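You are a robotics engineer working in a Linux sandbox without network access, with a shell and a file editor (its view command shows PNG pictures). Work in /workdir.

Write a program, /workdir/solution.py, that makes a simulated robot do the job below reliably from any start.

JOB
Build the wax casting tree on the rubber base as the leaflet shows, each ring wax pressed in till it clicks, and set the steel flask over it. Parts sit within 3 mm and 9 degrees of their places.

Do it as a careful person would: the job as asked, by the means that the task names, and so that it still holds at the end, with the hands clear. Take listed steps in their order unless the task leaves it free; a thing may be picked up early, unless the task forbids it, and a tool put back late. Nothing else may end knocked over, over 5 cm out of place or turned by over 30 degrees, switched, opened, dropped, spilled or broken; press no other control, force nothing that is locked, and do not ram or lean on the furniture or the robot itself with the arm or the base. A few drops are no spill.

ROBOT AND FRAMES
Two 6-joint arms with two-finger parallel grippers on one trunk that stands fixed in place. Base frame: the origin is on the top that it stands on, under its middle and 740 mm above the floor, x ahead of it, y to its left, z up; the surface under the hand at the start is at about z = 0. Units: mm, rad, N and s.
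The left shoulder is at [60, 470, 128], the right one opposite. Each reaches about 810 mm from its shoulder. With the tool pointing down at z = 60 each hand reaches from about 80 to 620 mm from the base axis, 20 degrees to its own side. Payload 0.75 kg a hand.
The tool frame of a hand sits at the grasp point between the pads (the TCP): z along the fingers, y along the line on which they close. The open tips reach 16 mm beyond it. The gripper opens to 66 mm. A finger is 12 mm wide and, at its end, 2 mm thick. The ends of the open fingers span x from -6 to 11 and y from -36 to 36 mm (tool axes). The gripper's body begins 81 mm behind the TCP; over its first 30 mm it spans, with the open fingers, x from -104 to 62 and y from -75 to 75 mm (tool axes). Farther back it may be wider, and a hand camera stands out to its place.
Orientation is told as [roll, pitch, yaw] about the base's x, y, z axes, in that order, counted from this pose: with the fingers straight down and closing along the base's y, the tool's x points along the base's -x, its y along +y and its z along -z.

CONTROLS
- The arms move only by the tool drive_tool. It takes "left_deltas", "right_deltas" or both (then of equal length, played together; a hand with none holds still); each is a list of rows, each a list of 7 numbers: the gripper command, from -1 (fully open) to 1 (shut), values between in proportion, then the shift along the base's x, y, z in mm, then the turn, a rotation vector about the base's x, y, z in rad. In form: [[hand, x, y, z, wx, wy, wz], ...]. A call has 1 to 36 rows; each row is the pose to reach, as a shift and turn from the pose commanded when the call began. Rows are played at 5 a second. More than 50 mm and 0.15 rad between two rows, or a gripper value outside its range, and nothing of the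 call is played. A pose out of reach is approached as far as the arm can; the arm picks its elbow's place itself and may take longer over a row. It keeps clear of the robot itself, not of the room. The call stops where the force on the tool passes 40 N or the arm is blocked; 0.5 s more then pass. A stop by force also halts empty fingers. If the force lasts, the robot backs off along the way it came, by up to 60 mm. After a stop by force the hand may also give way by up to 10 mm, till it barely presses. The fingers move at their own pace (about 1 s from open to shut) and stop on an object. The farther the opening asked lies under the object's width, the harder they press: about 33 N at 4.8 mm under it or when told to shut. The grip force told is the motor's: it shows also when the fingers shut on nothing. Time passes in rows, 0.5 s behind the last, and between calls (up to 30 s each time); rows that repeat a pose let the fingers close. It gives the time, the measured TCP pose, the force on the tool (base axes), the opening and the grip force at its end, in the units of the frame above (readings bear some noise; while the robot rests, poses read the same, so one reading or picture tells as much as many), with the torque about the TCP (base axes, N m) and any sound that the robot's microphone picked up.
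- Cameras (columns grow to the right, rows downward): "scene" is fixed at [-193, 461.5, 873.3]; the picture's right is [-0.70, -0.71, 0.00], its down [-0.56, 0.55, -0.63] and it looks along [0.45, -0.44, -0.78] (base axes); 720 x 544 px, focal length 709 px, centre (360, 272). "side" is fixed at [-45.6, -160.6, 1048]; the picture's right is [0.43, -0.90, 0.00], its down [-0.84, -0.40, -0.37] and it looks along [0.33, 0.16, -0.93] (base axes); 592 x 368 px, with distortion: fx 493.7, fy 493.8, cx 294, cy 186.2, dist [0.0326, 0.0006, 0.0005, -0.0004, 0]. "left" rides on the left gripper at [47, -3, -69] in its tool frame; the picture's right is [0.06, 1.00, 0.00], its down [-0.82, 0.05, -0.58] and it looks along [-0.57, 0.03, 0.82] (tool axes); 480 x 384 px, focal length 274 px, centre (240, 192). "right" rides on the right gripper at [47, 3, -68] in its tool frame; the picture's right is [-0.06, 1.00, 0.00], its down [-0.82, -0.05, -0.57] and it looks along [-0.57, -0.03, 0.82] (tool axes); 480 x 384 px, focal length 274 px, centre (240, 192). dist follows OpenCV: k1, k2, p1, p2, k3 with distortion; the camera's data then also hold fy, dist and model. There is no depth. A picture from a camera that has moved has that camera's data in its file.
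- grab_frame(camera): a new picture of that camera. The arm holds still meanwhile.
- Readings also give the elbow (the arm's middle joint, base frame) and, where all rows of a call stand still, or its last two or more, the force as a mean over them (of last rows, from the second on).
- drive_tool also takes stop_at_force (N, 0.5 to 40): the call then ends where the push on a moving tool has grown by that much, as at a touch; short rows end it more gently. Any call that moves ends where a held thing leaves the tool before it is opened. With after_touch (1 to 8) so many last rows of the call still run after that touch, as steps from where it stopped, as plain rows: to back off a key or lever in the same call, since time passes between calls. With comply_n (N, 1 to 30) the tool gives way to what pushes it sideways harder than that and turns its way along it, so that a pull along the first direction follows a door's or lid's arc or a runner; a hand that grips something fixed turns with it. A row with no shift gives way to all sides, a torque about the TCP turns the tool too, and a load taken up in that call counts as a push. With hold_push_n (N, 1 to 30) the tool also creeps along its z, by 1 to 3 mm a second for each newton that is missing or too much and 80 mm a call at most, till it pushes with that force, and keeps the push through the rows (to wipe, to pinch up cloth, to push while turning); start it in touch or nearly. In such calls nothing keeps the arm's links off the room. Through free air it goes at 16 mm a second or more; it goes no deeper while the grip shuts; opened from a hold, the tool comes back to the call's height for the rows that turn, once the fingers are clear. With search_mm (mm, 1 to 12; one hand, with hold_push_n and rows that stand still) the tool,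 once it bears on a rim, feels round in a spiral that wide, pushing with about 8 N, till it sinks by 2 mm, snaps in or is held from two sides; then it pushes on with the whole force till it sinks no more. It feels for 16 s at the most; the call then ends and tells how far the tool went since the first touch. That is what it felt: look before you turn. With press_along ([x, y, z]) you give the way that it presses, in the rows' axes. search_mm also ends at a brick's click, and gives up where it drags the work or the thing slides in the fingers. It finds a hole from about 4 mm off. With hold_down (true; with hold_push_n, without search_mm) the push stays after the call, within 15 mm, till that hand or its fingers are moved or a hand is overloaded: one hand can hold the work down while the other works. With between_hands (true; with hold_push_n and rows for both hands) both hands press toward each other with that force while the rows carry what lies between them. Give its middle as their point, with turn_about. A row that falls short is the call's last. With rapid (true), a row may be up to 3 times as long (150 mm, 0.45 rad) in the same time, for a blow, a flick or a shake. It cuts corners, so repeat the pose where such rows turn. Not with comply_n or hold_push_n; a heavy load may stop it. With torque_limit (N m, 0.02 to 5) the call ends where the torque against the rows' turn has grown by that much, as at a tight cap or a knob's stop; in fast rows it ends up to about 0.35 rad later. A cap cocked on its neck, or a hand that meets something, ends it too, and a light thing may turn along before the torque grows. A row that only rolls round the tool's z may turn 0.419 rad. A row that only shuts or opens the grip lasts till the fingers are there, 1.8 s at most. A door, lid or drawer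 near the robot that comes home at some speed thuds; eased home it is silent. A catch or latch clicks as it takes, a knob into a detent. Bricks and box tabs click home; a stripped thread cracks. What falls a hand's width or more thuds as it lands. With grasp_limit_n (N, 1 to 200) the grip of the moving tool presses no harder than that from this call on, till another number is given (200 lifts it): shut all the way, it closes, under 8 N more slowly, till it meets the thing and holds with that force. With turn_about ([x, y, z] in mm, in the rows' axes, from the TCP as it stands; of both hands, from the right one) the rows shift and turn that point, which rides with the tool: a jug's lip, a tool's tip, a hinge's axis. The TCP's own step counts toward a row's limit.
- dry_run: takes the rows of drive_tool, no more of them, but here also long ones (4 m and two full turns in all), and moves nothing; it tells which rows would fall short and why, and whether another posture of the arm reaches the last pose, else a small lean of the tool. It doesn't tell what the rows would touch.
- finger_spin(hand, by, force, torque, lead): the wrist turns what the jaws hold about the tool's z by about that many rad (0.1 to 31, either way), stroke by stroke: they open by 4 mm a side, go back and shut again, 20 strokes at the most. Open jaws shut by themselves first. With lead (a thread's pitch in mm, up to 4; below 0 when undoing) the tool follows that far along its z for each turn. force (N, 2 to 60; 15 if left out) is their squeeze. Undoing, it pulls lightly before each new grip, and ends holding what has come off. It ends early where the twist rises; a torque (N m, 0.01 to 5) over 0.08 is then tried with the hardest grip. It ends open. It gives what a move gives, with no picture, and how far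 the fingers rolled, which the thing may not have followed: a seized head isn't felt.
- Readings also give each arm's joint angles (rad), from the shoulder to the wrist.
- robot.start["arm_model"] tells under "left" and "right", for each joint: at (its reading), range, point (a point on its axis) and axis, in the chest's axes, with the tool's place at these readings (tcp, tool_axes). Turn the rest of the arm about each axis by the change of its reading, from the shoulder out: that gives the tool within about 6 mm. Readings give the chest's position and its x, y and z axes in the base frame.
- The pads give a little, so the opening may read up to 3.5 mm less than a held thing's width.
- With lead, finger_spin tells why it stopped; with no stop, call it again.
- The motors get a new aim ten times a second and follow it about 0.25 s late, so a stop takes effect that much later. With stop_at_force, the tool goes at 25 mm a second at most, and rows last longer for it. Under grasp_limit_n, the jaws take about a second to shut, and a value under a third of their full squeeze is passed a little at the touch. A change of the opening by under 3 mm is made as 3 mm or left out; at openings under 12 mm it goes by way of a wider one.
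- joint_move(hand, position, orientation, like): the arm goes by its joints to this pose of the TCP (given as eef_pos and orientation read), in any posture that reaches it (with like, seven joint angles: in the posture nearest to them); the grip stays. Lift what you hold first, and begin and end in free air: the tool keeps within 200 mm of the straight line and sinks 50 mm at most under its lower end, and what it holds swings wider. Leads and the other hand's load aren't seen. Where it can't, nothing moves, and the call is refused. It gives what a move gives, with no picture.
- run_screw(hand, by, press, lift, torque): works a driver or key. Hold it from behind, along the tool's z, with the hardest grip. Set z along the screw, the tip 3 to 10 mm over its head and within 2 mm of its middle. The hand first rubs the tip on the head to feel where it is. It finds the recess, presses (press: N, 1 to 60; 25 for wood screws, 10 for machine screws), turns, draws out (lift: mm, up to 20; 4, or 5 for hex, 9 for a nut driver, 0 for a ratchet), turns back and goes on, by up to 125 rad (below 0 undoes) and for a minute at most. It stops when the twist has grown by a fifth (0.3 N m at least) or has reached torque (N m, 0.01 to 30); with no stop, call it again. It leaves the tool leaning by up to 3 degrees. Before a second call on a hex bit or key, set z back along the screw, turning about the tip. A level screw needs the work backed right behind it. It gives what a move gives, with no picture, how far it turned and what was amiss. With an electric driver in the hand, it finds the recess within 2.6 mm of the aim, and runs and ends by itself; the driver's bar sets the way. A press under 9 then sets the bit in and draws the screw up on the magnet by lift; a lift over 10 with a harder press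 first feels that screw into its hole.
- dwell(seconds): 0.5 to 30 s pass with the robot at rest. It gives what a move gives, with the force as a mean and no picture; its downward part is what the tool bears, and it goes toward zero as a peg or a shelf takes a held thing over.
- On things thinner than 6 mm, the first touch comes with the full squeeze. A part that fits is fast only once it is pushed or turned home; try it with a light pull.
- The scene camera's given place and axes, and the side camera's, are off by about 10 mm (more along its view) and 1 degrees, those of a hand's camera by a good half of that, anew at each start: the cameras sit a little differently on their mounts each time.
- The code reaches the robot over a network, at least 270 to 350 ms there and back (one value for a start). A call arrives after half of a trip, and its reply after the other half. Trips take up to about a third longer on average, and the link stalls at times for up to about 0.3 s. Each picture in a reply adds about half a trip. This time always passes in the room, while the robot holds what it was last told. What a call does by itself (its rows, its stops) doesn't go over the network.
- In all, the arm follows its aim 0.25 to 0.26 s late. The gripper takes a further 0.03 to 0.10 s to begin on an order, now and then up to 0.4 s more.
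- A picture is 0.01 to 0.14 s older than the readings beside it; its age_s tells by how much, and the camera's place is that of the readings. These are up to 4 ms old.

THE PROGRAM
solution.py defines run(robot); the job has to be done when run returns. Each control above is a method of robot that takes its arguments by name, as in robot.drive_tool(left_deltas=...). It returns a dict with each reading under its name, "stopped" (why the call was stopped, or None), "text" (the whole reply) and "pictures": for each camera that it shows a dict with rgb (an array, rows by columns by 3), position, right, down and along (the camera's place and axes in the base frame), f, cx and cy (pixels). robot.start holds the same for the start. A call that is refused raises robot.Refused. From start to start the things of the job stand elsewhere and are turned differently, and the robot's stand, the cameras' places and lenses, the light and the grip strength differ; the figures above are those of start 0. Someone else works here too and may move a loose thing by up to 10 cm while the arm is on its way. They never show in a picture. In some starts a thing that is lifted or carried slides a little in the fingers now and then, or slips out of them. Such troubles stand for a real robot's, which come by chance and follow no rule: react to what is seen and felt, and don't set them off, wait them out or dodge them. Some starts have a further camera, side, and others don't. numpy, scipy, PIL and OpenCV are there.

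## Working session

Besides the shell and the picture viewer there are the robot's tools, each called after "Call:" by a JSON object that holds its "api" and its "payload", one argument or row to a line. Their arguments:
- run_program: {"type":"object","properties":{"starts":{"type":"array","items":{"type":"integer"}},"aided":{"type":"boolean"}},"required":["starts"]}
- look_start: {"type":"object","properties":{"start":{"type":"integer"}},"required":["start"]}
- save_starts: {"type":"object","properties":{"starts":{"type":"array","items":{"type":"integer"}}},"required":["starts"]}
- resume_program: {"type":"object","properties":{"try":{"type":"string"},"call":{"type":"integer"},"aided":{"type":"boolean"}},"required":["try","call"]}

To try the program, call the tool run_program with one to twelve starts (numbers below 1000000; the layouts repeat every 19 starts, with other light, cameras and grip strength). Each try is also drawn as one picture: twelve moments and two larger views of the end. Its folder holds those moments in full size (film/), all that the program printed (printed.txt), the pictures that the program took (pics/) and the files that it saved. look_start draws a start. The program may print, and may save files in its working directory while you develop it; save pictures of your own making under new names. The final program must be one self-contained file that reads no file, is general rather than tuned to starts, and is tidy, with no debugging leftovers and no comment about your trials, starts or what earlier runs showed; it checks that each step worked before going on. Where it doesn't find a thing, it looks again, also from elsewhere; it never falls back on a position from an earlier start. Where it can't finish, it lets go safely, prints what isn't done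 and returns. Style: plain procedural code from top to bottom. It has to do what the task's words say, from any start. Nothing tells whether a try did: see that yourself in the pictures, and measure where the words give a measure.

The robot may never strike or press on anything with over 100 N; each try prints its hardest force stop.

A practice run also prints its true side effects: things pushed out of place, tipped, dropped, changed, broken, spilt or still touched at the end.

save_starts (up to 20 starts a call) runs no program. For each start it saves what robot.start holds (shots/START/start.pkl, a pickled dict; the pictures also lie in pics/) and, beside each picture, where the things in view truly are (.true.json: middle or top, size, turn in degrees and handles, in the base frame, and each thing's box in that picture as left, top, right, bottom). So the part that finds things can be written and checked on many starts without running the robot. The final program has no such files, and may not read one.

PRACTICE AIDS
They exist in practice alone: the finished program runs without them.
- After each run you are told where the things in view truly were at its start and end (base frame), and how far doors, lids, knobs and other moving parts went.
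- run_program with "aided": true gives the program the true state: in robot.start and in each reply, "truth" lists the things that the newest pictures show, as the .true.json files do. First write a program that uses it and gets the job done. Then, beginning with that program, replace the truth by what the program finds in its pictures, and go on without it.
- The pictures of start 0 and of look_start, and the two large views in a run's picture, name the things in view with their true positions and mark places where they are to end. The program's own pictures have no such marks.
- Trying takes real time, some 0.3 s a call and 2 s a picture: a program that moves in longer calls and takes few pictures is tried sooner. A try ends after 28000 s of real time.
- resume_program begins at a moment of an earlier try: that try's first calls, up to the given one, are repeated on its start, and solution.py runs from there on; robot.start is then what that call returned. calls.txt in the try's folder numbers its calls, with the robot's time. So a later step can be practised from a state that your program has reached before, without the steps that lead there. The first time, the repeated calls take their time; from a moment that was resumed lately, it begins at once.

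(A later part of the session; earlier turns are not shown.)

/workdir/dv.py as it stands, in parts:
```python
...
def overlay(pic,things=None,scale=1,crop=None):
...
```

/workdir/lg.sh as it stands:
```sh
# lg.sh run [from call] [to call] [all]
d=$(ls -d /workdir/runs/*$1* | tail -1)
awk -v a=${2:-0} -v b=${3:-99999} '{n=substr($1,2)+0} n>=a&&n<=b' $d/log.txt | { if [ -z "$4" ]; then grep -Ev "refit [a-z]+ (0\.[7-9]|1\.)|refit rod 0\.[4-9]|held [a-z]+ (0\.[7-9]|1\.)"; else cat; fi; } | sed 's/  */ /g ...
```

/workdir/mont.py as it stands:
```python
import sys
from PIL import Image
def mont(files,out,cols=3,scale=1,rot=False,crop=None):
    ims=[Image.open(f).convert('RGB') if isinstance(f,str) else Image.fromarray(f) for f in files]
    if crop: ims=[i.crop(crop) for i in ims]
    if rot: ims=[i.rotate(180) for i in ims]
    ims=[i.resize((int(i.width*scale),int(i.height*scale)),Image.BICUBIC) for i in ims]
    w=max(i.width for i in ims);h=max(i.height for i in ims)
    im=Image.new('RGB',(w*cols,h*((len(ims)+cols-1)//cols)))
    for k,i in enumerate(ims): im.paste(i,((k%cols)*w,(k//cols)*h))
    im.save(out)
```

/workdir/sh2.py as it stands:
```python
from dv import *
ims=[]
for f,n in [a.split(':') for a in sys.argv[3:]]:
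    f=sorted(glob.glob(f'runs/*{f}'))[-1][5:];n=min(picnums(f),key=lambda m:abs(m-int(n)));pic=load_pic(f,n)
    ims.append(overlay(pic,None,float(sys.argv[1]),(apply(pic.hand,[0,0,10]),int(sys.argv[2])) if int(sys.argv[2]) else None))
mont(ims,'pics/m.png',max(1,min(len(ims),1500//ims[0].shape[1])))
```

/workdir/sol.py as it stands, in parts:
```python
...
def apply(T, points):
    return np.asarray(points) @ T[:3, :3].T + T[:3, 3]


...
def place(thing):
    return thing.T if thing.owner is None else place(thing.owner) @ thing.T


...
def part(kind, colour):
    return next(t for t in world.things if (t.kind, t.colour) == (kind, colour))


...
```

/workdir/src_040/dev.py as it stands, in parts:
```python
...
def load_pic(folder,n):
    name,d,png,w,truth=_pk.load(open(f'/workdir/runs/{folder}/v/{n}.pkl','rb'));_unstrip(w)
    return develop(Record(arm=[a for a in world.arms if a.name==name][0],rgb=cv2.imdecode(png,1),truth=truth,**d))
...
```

View /workdir/pics/m.png

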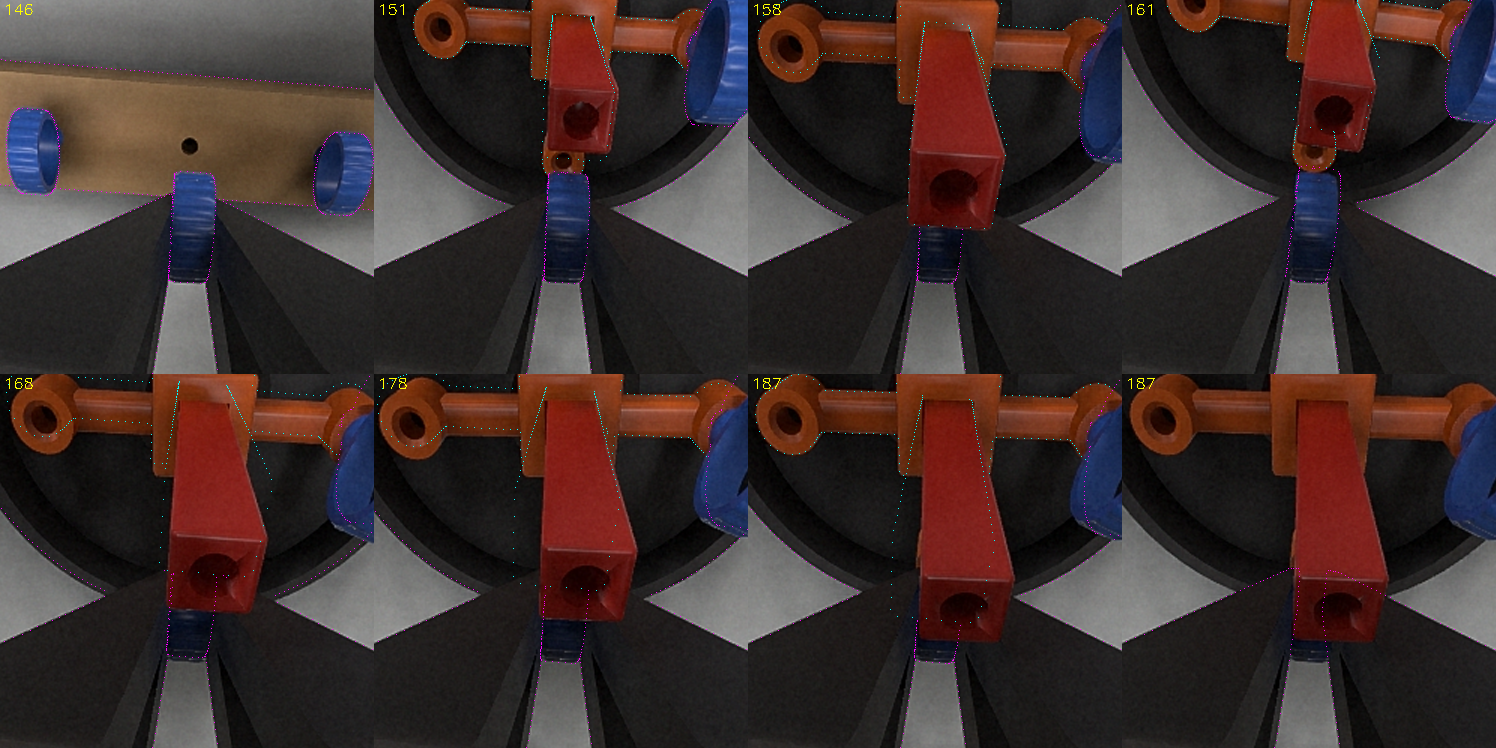

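```bash
cd /workdir && ./lg.sh 040_start25 133 170 all; sed -n '/^#14[0-9] /,/^#160 /p' runs/040_start25/replies.txt | cut -c1-120
```

```text
#135 refit blue 0.99 183 [-0.31 -0.3 -0.24 0.11 0. 0.57] [-0.24 0.11 0. 0.57]
#135 refit rack 0.96 799 [-0.08 -3.19 0.25 -0.6 0.45 -0.27] [0.25 -0.6 0.45 -0.27]
#135 refit blue 0.94 154 [0.47 -0.74 0. 0.11 0. -0.38] [-0.37 0.05 0. -0.38]
#135 refit blue 0.98 152 [-0.19 0.21 -0.37 0.03 -0.02 0.65] [-0.37 0.03 -0.02 0.65]
#137 refit blue 0.97 215 [-0.54 0.31 -0.09 0.02 0.01 0.02] [-0.09 0.13 0.01 0.02]
#137 refit rack 0.95 763 [-0.61 -0.54 -0.19 0.41 -0.28 0.22] [-0.19 0.41 -0.28 0.22]
#137 refit blue 0.93 183 [-0.41 0.37 -0.24 -0.05 0. 0.05] [-0.6 0. 0. 0.05]
#137 refit blue 0.92 172 [-0.48 0.3 -0.34 0.03 0.02 0.22] [-0.72 0.06 -0. 0.22]
#141 refit blue 0.98 253 [-0.17 -0.08 -0.36 0.08 -0.01 0.18] [-0.36 0.22 0. 0.18]
#141 refit rack 0.98 704 [-0.26 -0.15 -0.6 0.09 -0.09 -0.02] [-0.6 0.09 -0.09 -0.02]
#141 refit blue 0.85 174 [-0.16 -0.09 -0.06 -0.04 -0. 0.15] [-0.66 -0.04 0. 0.15]
#141 refit blue 0.90 197 [-0.21 -0.48 0.46 -0.07 -0. -0.32] [-0.25 -0.01 -0. -0.32]
#143 gripped blue 5.3 6.8 [0.05 -0.25 -1.26 0.02 -0.07 -0.06]
#146 held blue 0.79 268 [-0.22 0.03 0.11 -0.49 2.57 -0.16]
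#146 CHECKPOINT picked real 347s sim 287s
#148 held blue 0.98 268 [-0.11 0.12 0.11 -0.03 5.13 -0.96]
#148 refit base 1.00 365 [0.11 -0.22 0.89 -0.03 0.11 0. ] [0.08 -0. -0. 0. ]
#148 refit runner 0.95 458 [-0.81 0.04 -0.1 0.54 -0.36 -0.07] [0.32 0.49 -0.37 -0.07]
#151 held blue 0.92 272 [-0.16 0.08 0.15 -0.1 5.1 -0.61]
#151 refit base 1.00 351 [0.06 0.04 -0.42 0. -0.04 0. ] [-0.35 -0. -0.04 -0. ]
#151 refit runner 0.94 428 [-0.02 0.03 -0.09 -0.26 0.15 0.14] [0.23 0.24 -0.22 0.14]
#151 PEEK [0. 0. 0.]
#158 slid? 0.70 0.80 0.1
#158 SLID
#158 held blue 0.80 88 [0. 0. 0. 0. 0. 0.]
#158 refit base 0.99 297 [-0.24 -0.06 0.45 -0.01 0.02 -0. ] [0.45 -0.01 -0.03 -0. ]
#158 refit runner 0.93 492 [-0.16 -0.71 -0.22 1.16 0.31 1.17] [0. 1.4 0.09 1.16]
#158 PECK blue [-0.33 3.5 -3.87 -0.03 -2. -3.74] [7.8 -16.5 3.3]
#161 held blue 0.75 254 [-0.4 0.04 0.35 1.39 -0.95 -2.53]
#161 refit base 0.99 364 [0.09 0.15 -0.3 0.02 0.02 0. ] [-0.2 0.01 -0.01 -0. ]
#161 refit runner 0.88 329 [-0.02 -0.52 -0.08 -1.09 -0.71 0.05] [-0.08 0.31 -0.61 0.06]
#161 PEEK [0. 0. 0.]
#168 slid? 0.52 0.58 1.1
#168 held blue 0.52 200 [-1.03 0.06 -0.24 -0.06 -0.02 -1.59]
#168 refit base 0.96 293 [0.43 -1.42 0.18 -0.07 -0.04 -0. ] [0.18 -0.05 -0.05 -0. ]
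#168 refit runner 0.91 464 [0.08 0.2 0.45 4.02 0.17 1.22] [0.37 4.33 -0.44 1.19]
#168 PECK blue [-0.57 2.48 -4.24 0.97 -1.55 -0.81] [9. -19.1 0.1]
#140 t278.5 drive {'left_deltas': 3} [274.9, 267.6, 46.5] F[1.1, -1.9, 4.6] o19.3 g0.1 
#142 t280.8 drive {'left_deltas': 3} [275.3, 267.7, 40.9] F[0.8, 0.9, 4.5] o19.3 g0.1 
#143 t283.4 drive {'left_deltas': 2, 'grasp_limit_n': 7} [274.7, 268.3, 40.1] F[-1.0, 1.6, 1.1] o5.3 g6.8 
#144 t284.7 drive {'left_deltas': 2, 'grasp_limit_n': 12} [274.7, 268.2, 40.1] F[1.3, -0.3, 3.9] o5.3 g13.3 
#145 t287.2 drive {'left_deltas': 8} [275.0, 267.9, 75.0] F[1.3, -0.8, -8.0] o5.3 g13.1 
#147 t293.4 drive {'left_deltas': 22} [292.5, -38.9, 84.2] F[9.5, -22.1, 0.6] o5.3 g13.8 
#149 t295.7 drive {'left_deltas': 4} [290.9, -39.1, 72.7] F[7.8, -19.6, -1.0] o5.3 g12.8 
#150 t297.2 drive {'left_deltas': 3} [292.2, -38.2, 75.2] F[5.5, -11.1, -2.9] o5.3 g12.8 
#152 t299.5 drive {'left_deltas': 4} [291.8, -39.0, 71.1] F[6.8, -13.5, 1.7] o5.3 g13.3 
#153 t301.0 drive {'left_deltas': 3} [292.0, -39.2, 69.6] F[4.6, -10.6, 1.7] o5.3 g13.7 
#154 t302.5 drive {'left_deltas': 3} [292.1, -38.1, 67.9] F[-6.0, 14.0, -1.5] o5.3 g13.3 
#155 t304.0 drive {'left_deltas': 3} [293.2, -38.3, 68.2] F[6.2, -13.6, -0.6] o5.3 g13.4 
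#156 t305.9 drive {'left_deltas': 5} [292.4, -37.7, 59.2] F[-1.5, 4.8, 2.6] o5.3 g13.4 
#157 t307.4 drive {'left_deltas': 3} [292.7, -38.8, 59.0] F[7.8, -16.5, 3.3] o5.3 g13.2 
#159 t309.9 drive {'left_deltas': 4} [293.3, -39.4, 67.4] F[0.7, -2.8, -6.5] o5.3 g13.5 
#160 t311.8 drive {'left_deltas': 4} [293.9, -42.5, 72.9] F[-6.9, 15.8, -2.3] o5.3 g13.7 
```

```bash
cd /workdir && ./py sh2.py 1.5 125 040_start33:300 040_start33:305 040_start33:310 040_start33:313 040_start36:222 040_start36:227 040_start36:247 040_start36:250 040_start30:143 040_start30:147 040_start30:156 040_start30:259; ./lg.sh 040_start33 298 313 all
```

```text
#300 held blue 0.91 247 [0.27 -0.09 0.59 -4.41 2.75 -3.41]
#300 CHECKPOINT picked real 658s sim 721s
#303 held blue 0.77 248 [0.02 0.07 1.09 -2.01 3.45 -1.03]
#303 refit base 0.93 262 [-0.54 0.4 0.72 -0.02 -0.06 0. ] [-0.64 -0.02 -0.01 0. ]
#303 refit runner 0.94 381 [0.57 -0.31 -0.25 -0.19 -0.15 0.1 ] [0.51 -0.38 0.37 0.1 ]
#305 held blue 0.87 244 [0.3 0.07 0.62 0.67 3.27 0.59]
#305 refit base 0.89 371 [0.44 -0.78 -0.19 -0. 0. -0. ] [-0.83 -0.02 -0.01 -0. ]
#305 refit runner 0.94 408 [-0.01 -0.02 0.12 -0.6 0.02 0.19] [0.63 -0.99 0.39 0.18]
#305 PEEK [0. 0. 0.]
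#310 held blue 0.95 245 [0.25 0.01 0.71 -1.49 2.99 -0.42]
#310 refit base 0.88 457 [0.28 0.01 0.24 0.03 0.02 0. ] [0.24 0.01 0.01 0. ]
#310 refit runner 0.85 387 [0.14 0.03 -0.04 0.79 -1. -1.89] [0.59 -0.2 -0.6 -1.89]
#310 PECK blue [0.32 1.23 -6.13 -1.83 1.57 -0.64] [-0.7 0.3 3.9]
#313 refit base 0.79 316 [-0.38 -0.08 -0.61 -0.08 -0.04 0. ] [-1.2 -0.07 -0.03 -0. ]
#313 refit runner 0.97 439 [-0.15 0.29 -0.27 0. 0.47 -0.05] [0.32 -0.2 -0.12 -0.05]
#313 refit blue 0.17 172 [3.4 0.28 0.15 -0.07 -0.3 82.25] [0.15 -0.07 -0.3 82.25]
#313 SETBACK the blue ring does not show where it was 
#313 CHECKPOINT setback real 686s sim 748s
```

View /workdir/pics/m.png

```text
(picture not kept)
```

```bash
cd /workdir; sed -n '/^#146 /,/^#155 /p' runs/040_start30/replies.txt | cut -c1-260; ./lg.sh 040_start33 46 104 all | head -50; cat pl.py pla.sh; cat src/p2.py | sed -n 60,175p
```

```text
#146 t288.4 drive {'left_deltas': 7} [297.2, -24.7, 81.7] F[8.4, -17.3, 1.0] o5.3 g12.7 
#148 t290.7 drive {'left_deltas': 4} [296.6, -23.3, 68.9] F[0.1, 0.0, 3.1] o5.3 g13.0 
#149 t292.2 drive {'left_deltas': 3} [297.7, -23.0, 71.0] F[-2.3, 3.1, -5.5] o5.3 g13.0 
#150 t293.7 drive {'left_deltas': 3} [298.1, -24.3, 73.9] F[-6.5, 10.4, -3.5] o5.3 g12.9 
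#151 t295.1 drive {'left_deltas': 3} [298.3, -24.6, 72.9] F[3.0, -6.6, 2.4] o5.3 g12.5 
#152 t297.2 drive {'left_deltas': 6} [297.4, -23.7, 63.1] F[-3.6, 7.2, 0.6] o5.3 g12.5 
#153 t299.0 drive {'left_deltas': 3} [297.6, -24.1, 66.1] F[0.8, -2.0, 0.2] o0.0 g26.0 {'stopped': 'stopped in row 3 (left hand): the held thing left the tool; the commanded pose is now the measured one', 'heard': 'thud', 'stopped in row 3 (left hand)': 'the h
#154 t300.6 drive {'left_deltas': 2} [296.4, -24.9, 66.1] F[-3.3, 6.5, -2.7] o12.0 g0.1 
#155 t303.1 drive {'left_deltas': 8} [297.6, -27.6, 106.9] F[0.6, -1.2, -6.2] o12.0 g0.1 
#46 CHECKPOINT survey real 155s sim 71s
#48 refit base 1.00 464 [-0.73 -1.71 -0.74 -0.03 0.01 0. ] [-0.74 -0.03 0.01 0. ]
#48 hole 0.91 [-0.26 0.16 -0. -0.01 -0.01 -28.43] 58.48710228678607
#48 PLAN rod right 12 None [346.95 -172.43 5.26] 8.0 [-0. -0.48 -0.88] [0. 0. 1.]
#51 refit rod 0.89 82 [1.45 0.51 -0.18 0.28 0.2 0.02] [-0.18 0.28 0.2 0.02]
#51 refit block 1.00 229 [1.19 0.04 0.32 0.03 0.45 0.05] [0.32 0.03 0.45 0.05]
#55 refit rod 0.54 111 [0.36 -0.46 -0.16 -0.26 -0.01 1.76] [-0.16 0.02 0.2 1.76]
#55 SETBACK the red rod does not show where it was 
#55 CHECKPOINT setback real 180s sim 111s
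#68 make_out rod [369.22 120.2 55.56] 0.62 [0.66 0.63 0.62 0.58 0.58 0.55 0.38 0.29] [368.29 121.06 78.84] [-0.02 -0.04 -1. ]
#68 FOUND rod racked [370.13 124.31 4. ]
#71 refit base 1.00 464 [-0.22 0.23 0.42 -0. 0.03 -0. ] [-0.32 -0.03 0.04 -0. ]
#71 hole 0.93 [-0.32 0.14 0. -0. -0. -0.59] 57.90066881933295
#71 PLAN rod right 13 None [346.74 -172.2 5.68] 8.0 [0. 0.71 -0.71] [0. 0. 1.]
#74 refit rod 0.39 89 [-1.41 -4.53 -0.06 0.02 -0.03 -0.52] [-0.06 0.02 -0.03 -0.52]
#74 SETBACK the red rod does not show where it was 
#74 CHECKPOINT setback real 221s sim 170s
#87 make_out rod [369.07 120.2 55.48] 0.66 [0.66 0.63 0.61 0.59 0.56 0.41 0.3 0.22] [368.13 120.56 78.46] [-0. -0.01 -1. ]
#87 FOUND rod racked [368.52 120.96 4. ]
#90 refit base 1.00 468 [-0.12 -0.14 -0.2 0.02 0.02 -0. ] [-0.53 -0.01 0.06 -0. ]
#90 hole 0.91 [-0.27 0.19 0. -0. -0. -0.22] 57.678442221975004
#90 PLAN rod right 13 None [346.62 -172.33 5.47] 8.0 [-0.71 0. -0.71] [0. 0. 1.]
#93 refit rod 0.63 94 [0.89 -0.88 -0.06 -0.02 0.12 -0.65] [-0.06 -0.02 0.12 -0.65]
#93 refit block 1.00 244 [0.11 -1.39 -0.19 -0.11 0.14 0.1 ] [-0.19 -0.11 0.14 0.1 ]
#96 refit rod 0.62 130 [0.29 0.3 -0. -0.03 0.01 -2.61] [-0. -0.05 0.13 -2.61]
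#96 refit block 1.00 264 [0.08 0.31 -0.1 -0.64 -0.12 -0.14] [-0.1 -0.64 -0.12 -0.14]
#98 refit rod 0.68 306 [0.28 -0.46 -0.7 0.02 0.1 -4.13] [-0.7 -0.02 0.22 -4.13]
#98 refit block 1.00 223 [0.42 -0.54 -0.12 -0.07 0.27 0.2 ] [-0.12 -0.07 0.27 0.2 ]
#102 gripped rod 6.7 33.1 [6.54 0.06 -4.81 -0.15 0.57 -0.35]
#104 slid? 0.75 0.78 7.2
#104 SLID
#104 held rod 0.78 272 [0. 0. 0. 0. 0. 0.]
#104 CHECKPOINT picked real 274s sim 243s
from lay import *
import json
def sim(k):
    layout(k);base=world.base;t0=time.time()
    tr=[t for t in json.load(open(f'shots/{k}/pics/000_scene.true.json'))['things'] if 'base' in t['name']]
    if tr: base.T=on_table(*base.T[:2,3],np.radians(tr[0]['yaw']))
    choose_front();out=[]
    steps=[('rod','red',shift(z=6)),('runner','orange',shift(z=22))]+[('blue','blue',shift(*Q,34+COLLAR)) for Q in SOCKETS]+[('spacer','red',shift(z=34)),('runner','yellow',shift(z=68))]+[('green','green',shift(*Q,80+COLLAR)) for Q in SOCKETS]+[('purple','purple',shift(z=82+COLLAR)@QUARTERS[1]),('flask','steel',shift(z=6))]
    for kind,col,seat in steps:
        s=kind[:2].upper()+':'
        for i in range(4):
            try: p=plan_move(loose(kind,col),base.T@seat,dict(rod=42,runner=108-seat[2,3],spacer=74,flask=130).get(kind,33))
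            except Trouble: s+='FAIL';t=loose(kind,col)[0];put(t,base.T@seat,base);break
            lean=np.arccos(-(p.goal@p.grasp.T)[2,2].clip(-1,1))
            s+=f'{p.arm.name[0]}{p.cost:.0f}'+('>' if p.rest else f'/{lean:.1f}'.replace('0.','.').replace('/.0',''))
            if p.rest: p.thing.T=p.goal;come_to_rest(p.thing)
            else: put(p.thing,base.T@seat,base);break
        out.append(s)
    print(k,f'{time.time()-t0:.0f}s',' '.join(out),flush=True)
for k in sys.argv[1:]: sim(int(k))
export OMP_NUM_THREADS=1 OPENBLAS_NUM_THREADS=1; (python3 pl.py 0 1 2 3 4 5 6 7 8 9 > /tmp/a.txt 2>&1 &  python3 pl.py 10 11 12 13 14 15 16 17 18 > /tmp/b.txt 2>&1; wait); cat /tmp/a.txt /tmp/b.txt
        quads = apply(T, shape.quads[(shape.normals * (shape.centres - eye)).sum(1) < 0])
        faces.append(quads[((quads - pic.T[:3, 3]) @ pic.T[:3, 2]).min(1) > 4])
        numbers += [k + 1] * len(faces[-1])
    faces = np.concatenate(faces)
    corners = (project(pic, faces) * 16).round().astype(np.int32)
    for k in np.argsort(-norm(faces.mean(1) - pic.T[:3, 3])):
        cv2.fillConvexPoly(labels, corners[k], numbers[k], 8, 4)
    return labels


def neighbours(pic, group):
    """The fingers, and the other things that may overlap the group in the picture."""
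    def cone(thing):
        way = apply(place(thing), thing.shape.middle) - pic.T[:3, 3]
        return way / norm(way), np.arcsin(min(1, thing.shape.radius / norm(way)))
    cones = [cone(t) for t in group]
    items = fingers(pic)
    for thing in all_but(*group):
        way, width = cone(thing)
        if thing.colour and any(way @ w > np.cos(width + a) for w, a in cones):
            items.append((thing.shape, place(thing), thing.colour))
    return items


def outline(pic, items, k, labels):
    """Points of item k's visible outline, with outward normals and lengths in the picture."""
    shape, T, colour = items[k]
    point, along, n1, n2 = shape.edges.swapaxes(0, 1)
    view = point - apply(inv(T), pic.T[:3, 3])
    side = (n1 * view).sum(1)
    top = (point[:, 2] > 119.9) & (colour == 'steel')
    rim = top & (norm(point[:, :2]) < 44)  # of the flask's rim, the inner edge shows best
    keep = (side * (n2 * view).sum(1) < 0) & ~top | rim
    keep[keep] = in_view(pic, project(pic, apply(T, point[keep])))
    points = apply(T, point[keep])
    if not keep.any():
        return points, np.zeros((0, 2)), np.zeros(0)
    pixels = project(pic, points)
    step = project(pic, apply(T, (point + along)[keep])) - pixels
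    length = norm(step) + 1e-9
    normal = step[:, ::-1] * [1, -1] * (np.sign(side[keep]) / length)[:, None]
    seen = sample(labels, pixels[:, None] + normal[:, None] * np.array([[-.7], [2], [3.5]]), cv2.INTER_NEAREST)
    alike = np.array([False] + [c == colour for _, _, c in items])
    good = (seen[:, 0] == k + 1) & (rim[keep] | ~alike[seen[:, 1:]].any(1))
    return points[good], normal[good], np.minimum(length[good], 6)


def find_edges(pic, colour, pixels, normal, reach):
    """Where along each normal this colour ends, and whether such an edge shows."""
    s = np.arange(-reach - 3, reach + 3.1, .5)
    lines = pixels[:, None] + normal[:, None] * s[:, None]
    luma = sample(pic.luma, lines)
    slope = luma[:, 8:-4] - luma[:, 4:-8]
    if colour == 'steel':
        slope, weight = abs(slope), .5
    elif colour == 'black':
        weight = .3 * np.clip((145 - luma[:, 2:-10]) / 45, 0, 1)
    else:
        mask = sample(pic.masks[colour], lines)
        chroma = sample(pic.chroma, lines) * (100 / (cv2.GaussianBlur(luma, (0, 1), 2.2) + 15))[..., None] ** .3
        slope = np.hypot(norm(chroma[:, 8:-4] - chroma[:, 4:-8]), .55 * slope)
        weight = np.maximum(mask[:, :-12], mask[:, 4:-8]) * (1 - .9 * mask[:, 11:-1])
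    s = s[7:-7]
    a, b, c = slope[:, :-2], slope[:, 1:-1], slope[:, 2:]
    merit = (slope * weight)[:, 1:-1] * np.exp(-.5 * (s / reach) ** 2) * ((b >= a) & (b > c))
    best = np.arange(len(pixels)), merit.argmax(1)
    offset = s[best[1]] + np.clip(.25 * (a - c)[best] / np.minimum((a - 2 * b + c)[best], -1e-6), -.5, .5)
    return pixels + normal * offset[:, None], merit[best] > 1.5


def slide_onto(pic, items, count, reach):
    """The picture shift that lays the first items best on their colours."""
    labels = render(pic, items)
    x, y, w, h = cv2.boundingRect(((labels > 0) & (labels <= count)).astype(np.uint8))
    if w == 0:
        return np.zeros(2)
    clear = render(pic, fingers(pic)) == 0
    grid = np.arange(-reach, reach + 1)
    merit = -.02 * (grid[:, None] ** 2 + grid ** 2)
    for colour in {c for _, _, c in items[:count]} - {'steel'}:
        own = np.isin(labels[y:y + h, x:x + w], [k + 1 for k in range(count) if items[k][2] == colour])
        mask = np.pad((pic.masks[colour] - .4) * clear, reach)[y:y + h + 2 * reach, x:x + w + 2 * reach]
        merit = merit + cv2.matchTemplate(mask, own.astype(np.float32), cv2.TM_CCORR)
    return np.array(cv2.minMaxLoc(merit)[3], float) - reach


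def fit(pic, group, prior, slide=0, reaches=(6, 4, 2), anchor=None, start=None):
    """Fits things that move as one to a picture, giving a new pose of the first of them.

    prior tells how well the anchor (by default the present pose) is known.
    The score is the share of the visible outline that lies on edges.
    """
    T = place(group[0])
    anchor = T if anchor is None else anchor
    members = [(t.shape, inv(T) @ place(t), t.colour) for t in group]
    others, T = neighbours(pic, group), T if start is None else start
    result, blur = Record(T=T, score=0., length=0., info=np.zeros((6, 6))), 0.
    if slide:
        middle = apply(T, group[0].shape.middle)
        pixel = project(pic, middle)
        moved = slide_onto(pic, [(s, T @ G, c) for s, G, c in members] + others, len(group), slide)
        J = (project(pic, middle + np.eye(3)) - pixel).T
        T = shift(*np.linalg.solve(J.T @ J + prior[:3, :3] * .01, J.T @ moved)) @ T
    for reach in reaches:
        items = [(s, T @ G, c) for s, G, c in members] + others
        labels = render(pic, items)
        rows = []
        for k, thing in enumerate(group):
            points, normal, length = outline(pic, items, k, labels)
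            if len(points):
                rows.append((apply(inv(T), points), normal, length,
                             *find_edges(pic, thing.colour, project(pic, points), normal, reach)))
        if not rows:
            return result
        local, normal, length, edge, found = (np.concatenate(column) for column in zip(*rows))
        for _ in range(4):
```

```bash
cd /workdir && sed -n 1,58p src/p2.py; sed -n 175,200p src/p2.py; cat dv.py | head -60; cat > t21.py <<'E'
from dv import *
ims=[]
for n in (55,74,96,98):
    pic=load_pic('040_start33',n);r=part('rod','red');c=(apply(place(r),[0,0,50]),125)
    ims.append(overlay(pic,None,1.5,c))
for n in (55,74,96,98):
    pic=load_pic('040_start33',n);r=part('rod','red');c=(apply(place(r),[0,0,50]),125)
    pic.rgb=np.dstack([pic.masks['red'],pic.masks['orange'],pic.masks['purple']]).clip(0,1).__mul__(255).astype(np.uint8)
    ims.append(overlay(pic,[],1.5,c))
mont(ims,'pics/m.png',4)
E
./py t21.py
```

```text
# ---------------------------------------------------------------- pictures

HUES = dict(red=(-20, 10), orange=(10, 24), wood=(24, 39), yellow=(39, 60), green=(110, 165),
            blue=(205, 245), purple=(255, 305))


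def colour_cast(rgb):
    pixels = rgb[::4, ::4].reshape(-1, 3).astype(float)
    grey = pixels[(pixels.min(1) > 60) & (np.ptp(pixels, axis=1) < .3 * pixels.max(1))]
    return np.median(grey / grey.mean(1, keepdims=True), 0) if len(grey) else np.ones(3)


def develop(pic):
    """Adds brightness, colour and a soft mask for each colour of thing to a picture."""
    image = (pic.rgb / pic.arm.cast).astype(np.float32)
    ycc = cv2.cvtColor(image, cv2.COLOR_RGB2YCrCb)
    pic.luma, pic.chroma = ycc[..., 0].copy(), ycc[..., 1:].copy()
    hue, sat, value = cv2.split(cv2.cvtColor(cv2.GaussianBlur(image, (0, 0), .7), cv2.COLOR_RGB2HSV))
    hue = (hue + 30) % 360 - 30
    vivid = np.clip((sat * value - 4) / (value * .11 + 4) - .5, 0, 1)
    pic.masks = {name: vivid * ((hue > a) & (hue <= b)) for name, (a, b) in HUES.items()}
    pic.masks['black'] = (1 - vivid) * np.clip((88 - pic.luma) / 16, 0, 1)
    return pic


def project(pic, points):
    P = (points - pic.T[:3, 3]) @ pic.T[:3, :3]
    return P[..., :2] / np.maximum(P[..., 2:], 1) * pic.f + pic.centre


def ray(pic, pixel):
    return pic.T[:3, :3] @ np.r_[(pixel - pic.centre) / pic.f, 1]


def ground(pic, pixel, z):
    """The point at height z that a pixel shows."""
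    way = ray(pic, pixel)
    return pic.T[:3, 3] + way * (z - pic.T[2, 3]) / min(way[2], -.05)


def in_view(pic, pixels, border=4):
    return ((pixels > border) & (pixels < np.array(pic.rgb.shape[1::-1]) - 1 - border)).all(-1)


def sample(image, pixels, mode=cv2.INTER_LINEAR):
    return cv2.remap(image, pixels.astype(np.float32), None, mode, borderMode=cv2.BORDER_REPLICATE)


def fingers(pic):
    return [(SHAPES['finger'], pic.hand @ shift(y=pic.opening / 2), 'black'),
            (SHAPES['thumb'], pic.hand @ shift(y=-pic.opening / 2), 'black')]


def render(pic, items):
    """A picture of the (shape, pose, colour) items in which a pixel holds its item's number."""
    labels = np.zeros(pic.rgb.shape[:2], np.uint8)
    faces, numbers = [], []
    for k, (shape, T, _) in enumerate(items):
        for _ in range(4):
            points = apply(T, local)
            P = apply(inv(pic.T), points)
            miss = ((edge - project(pic, points)) * normal).sum(1)
            slope = (np.c_[normal, -(normal * P[:, :2]).sum(1) / P[:, 2]] * pic.f / P[:, 2:]) @ pic.T[:3, :3].T
            J = np.c_[slope, np.cross(points - T[:3, 3], slope)]
            weight = found * length / 8 / (1 + ((miss - blur) / (.3 + reach / 3)) ** 2) ** 2
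            share = weight / (weight.sum() + 16)  # blur moves all edges in or out alike
            blur, gain = share @ miss, (J - share @ J).T * weight
            info = gain @ J
            T = nudge(T, np.linalg.solve(info + prior, gain @ miss - prior @ diff(T, anchor)))
        result = Record(T=T, score=length @ (found & (abs(miss) < 1.2)) / length.sum(), length=length.sum(), info=info)
    return result


def recognise(pic, colour, blob, slack):
    """The resting thing that best explains a blob of colour, or None."""
    pixel = np.argwhere(blob).mean(0)[::-1]
    guesses = []
    for kind in KINDS[colour]:
        for rest, (lie, period) in RESTS[kind].items():
            shape, tried = SHAPES[kind], []
            for yaw in np.arange(0, period, PI / 10) if period else [0]:
                T = turn(z=yaw) @ lie
                middle = apply(T, shape.middle)
                T = shift(*(ground(pic, pixel, middle[2]) - middle)) @ T
exec(open('/workdir/sol.py').read()+open('/workdir/src/dev.py').read())
from mont import mont
import glob,sys,time
def picnums(folder): return sorted(int(f.split('/')[-1][:-4]) for f in glob.glob(f'/workdir/runs/{folder}/v/*.pkl'))
def overlay(pic,things=None,scale=1,crop=None):
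    im=cv2.resize(pic.rgb,None,fx=scale,fy=scale,interpolation=cv2.INTER_CUBIC)
    items=[(t.shape,place(t),t.colour) for t in (things if things is not None else world.things)]+fingers(pic)
    lab=render(pic,items)
    for k in range(len(items)):
        P,n,l=outline(pic,items,k,lab)
        if len(P):
            for u in ((project(pic,P)+.5)*scale-.5).round().astype(int): im[u[1]:u[1]+1+(scale>2),u[0]:u[0]+1+(scale>2)]=(255,0,255) if items[k][2] not in('purple','red','orange') else (0,255,255)
    if crop is not None:
        c,r=crop;u=project(pic,np.array(c,float)) if len(c)==3 else np.array(c)
        x,y=(np.clip(u,r,[480-r,384-r])*scale).astype(int);r=int(r*scale);im=im[y-r:y+r,x-r:x+r].copy()
    cv2.putText(im,str(getattr(pic,'n','')),(3,14),0,.5,(255,255,0),1)
    return im
import pickle; unstrip=_unstrip
def misses(pic,thing,reach=2):
    items=[(thing.shape,place(thing),thing.colour)]+neighbours(pic,[thing])
    P,n,l=outline(pic,items,0,render(pic,items))
    if not len(P): return np.zeros((0,3)),np.zeros(0),np.zeros(0)
    u=project(pic,P);e,ok=find_edges(pic,thing.colour,u,n,reach)
    return apply(inv(place(thing)),P)[ok],((e-u)*n).sum(1)[ok],(apply(inv(pic.T),P)[:,2]/pic.f)[ok]
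def ck(run,n):
    f=sorted(glob.glob(f'/workdir/runs/*{run}*'))[-1];unstrip(open(f'{f}/ck_{n}.pkl','rb').read())
```

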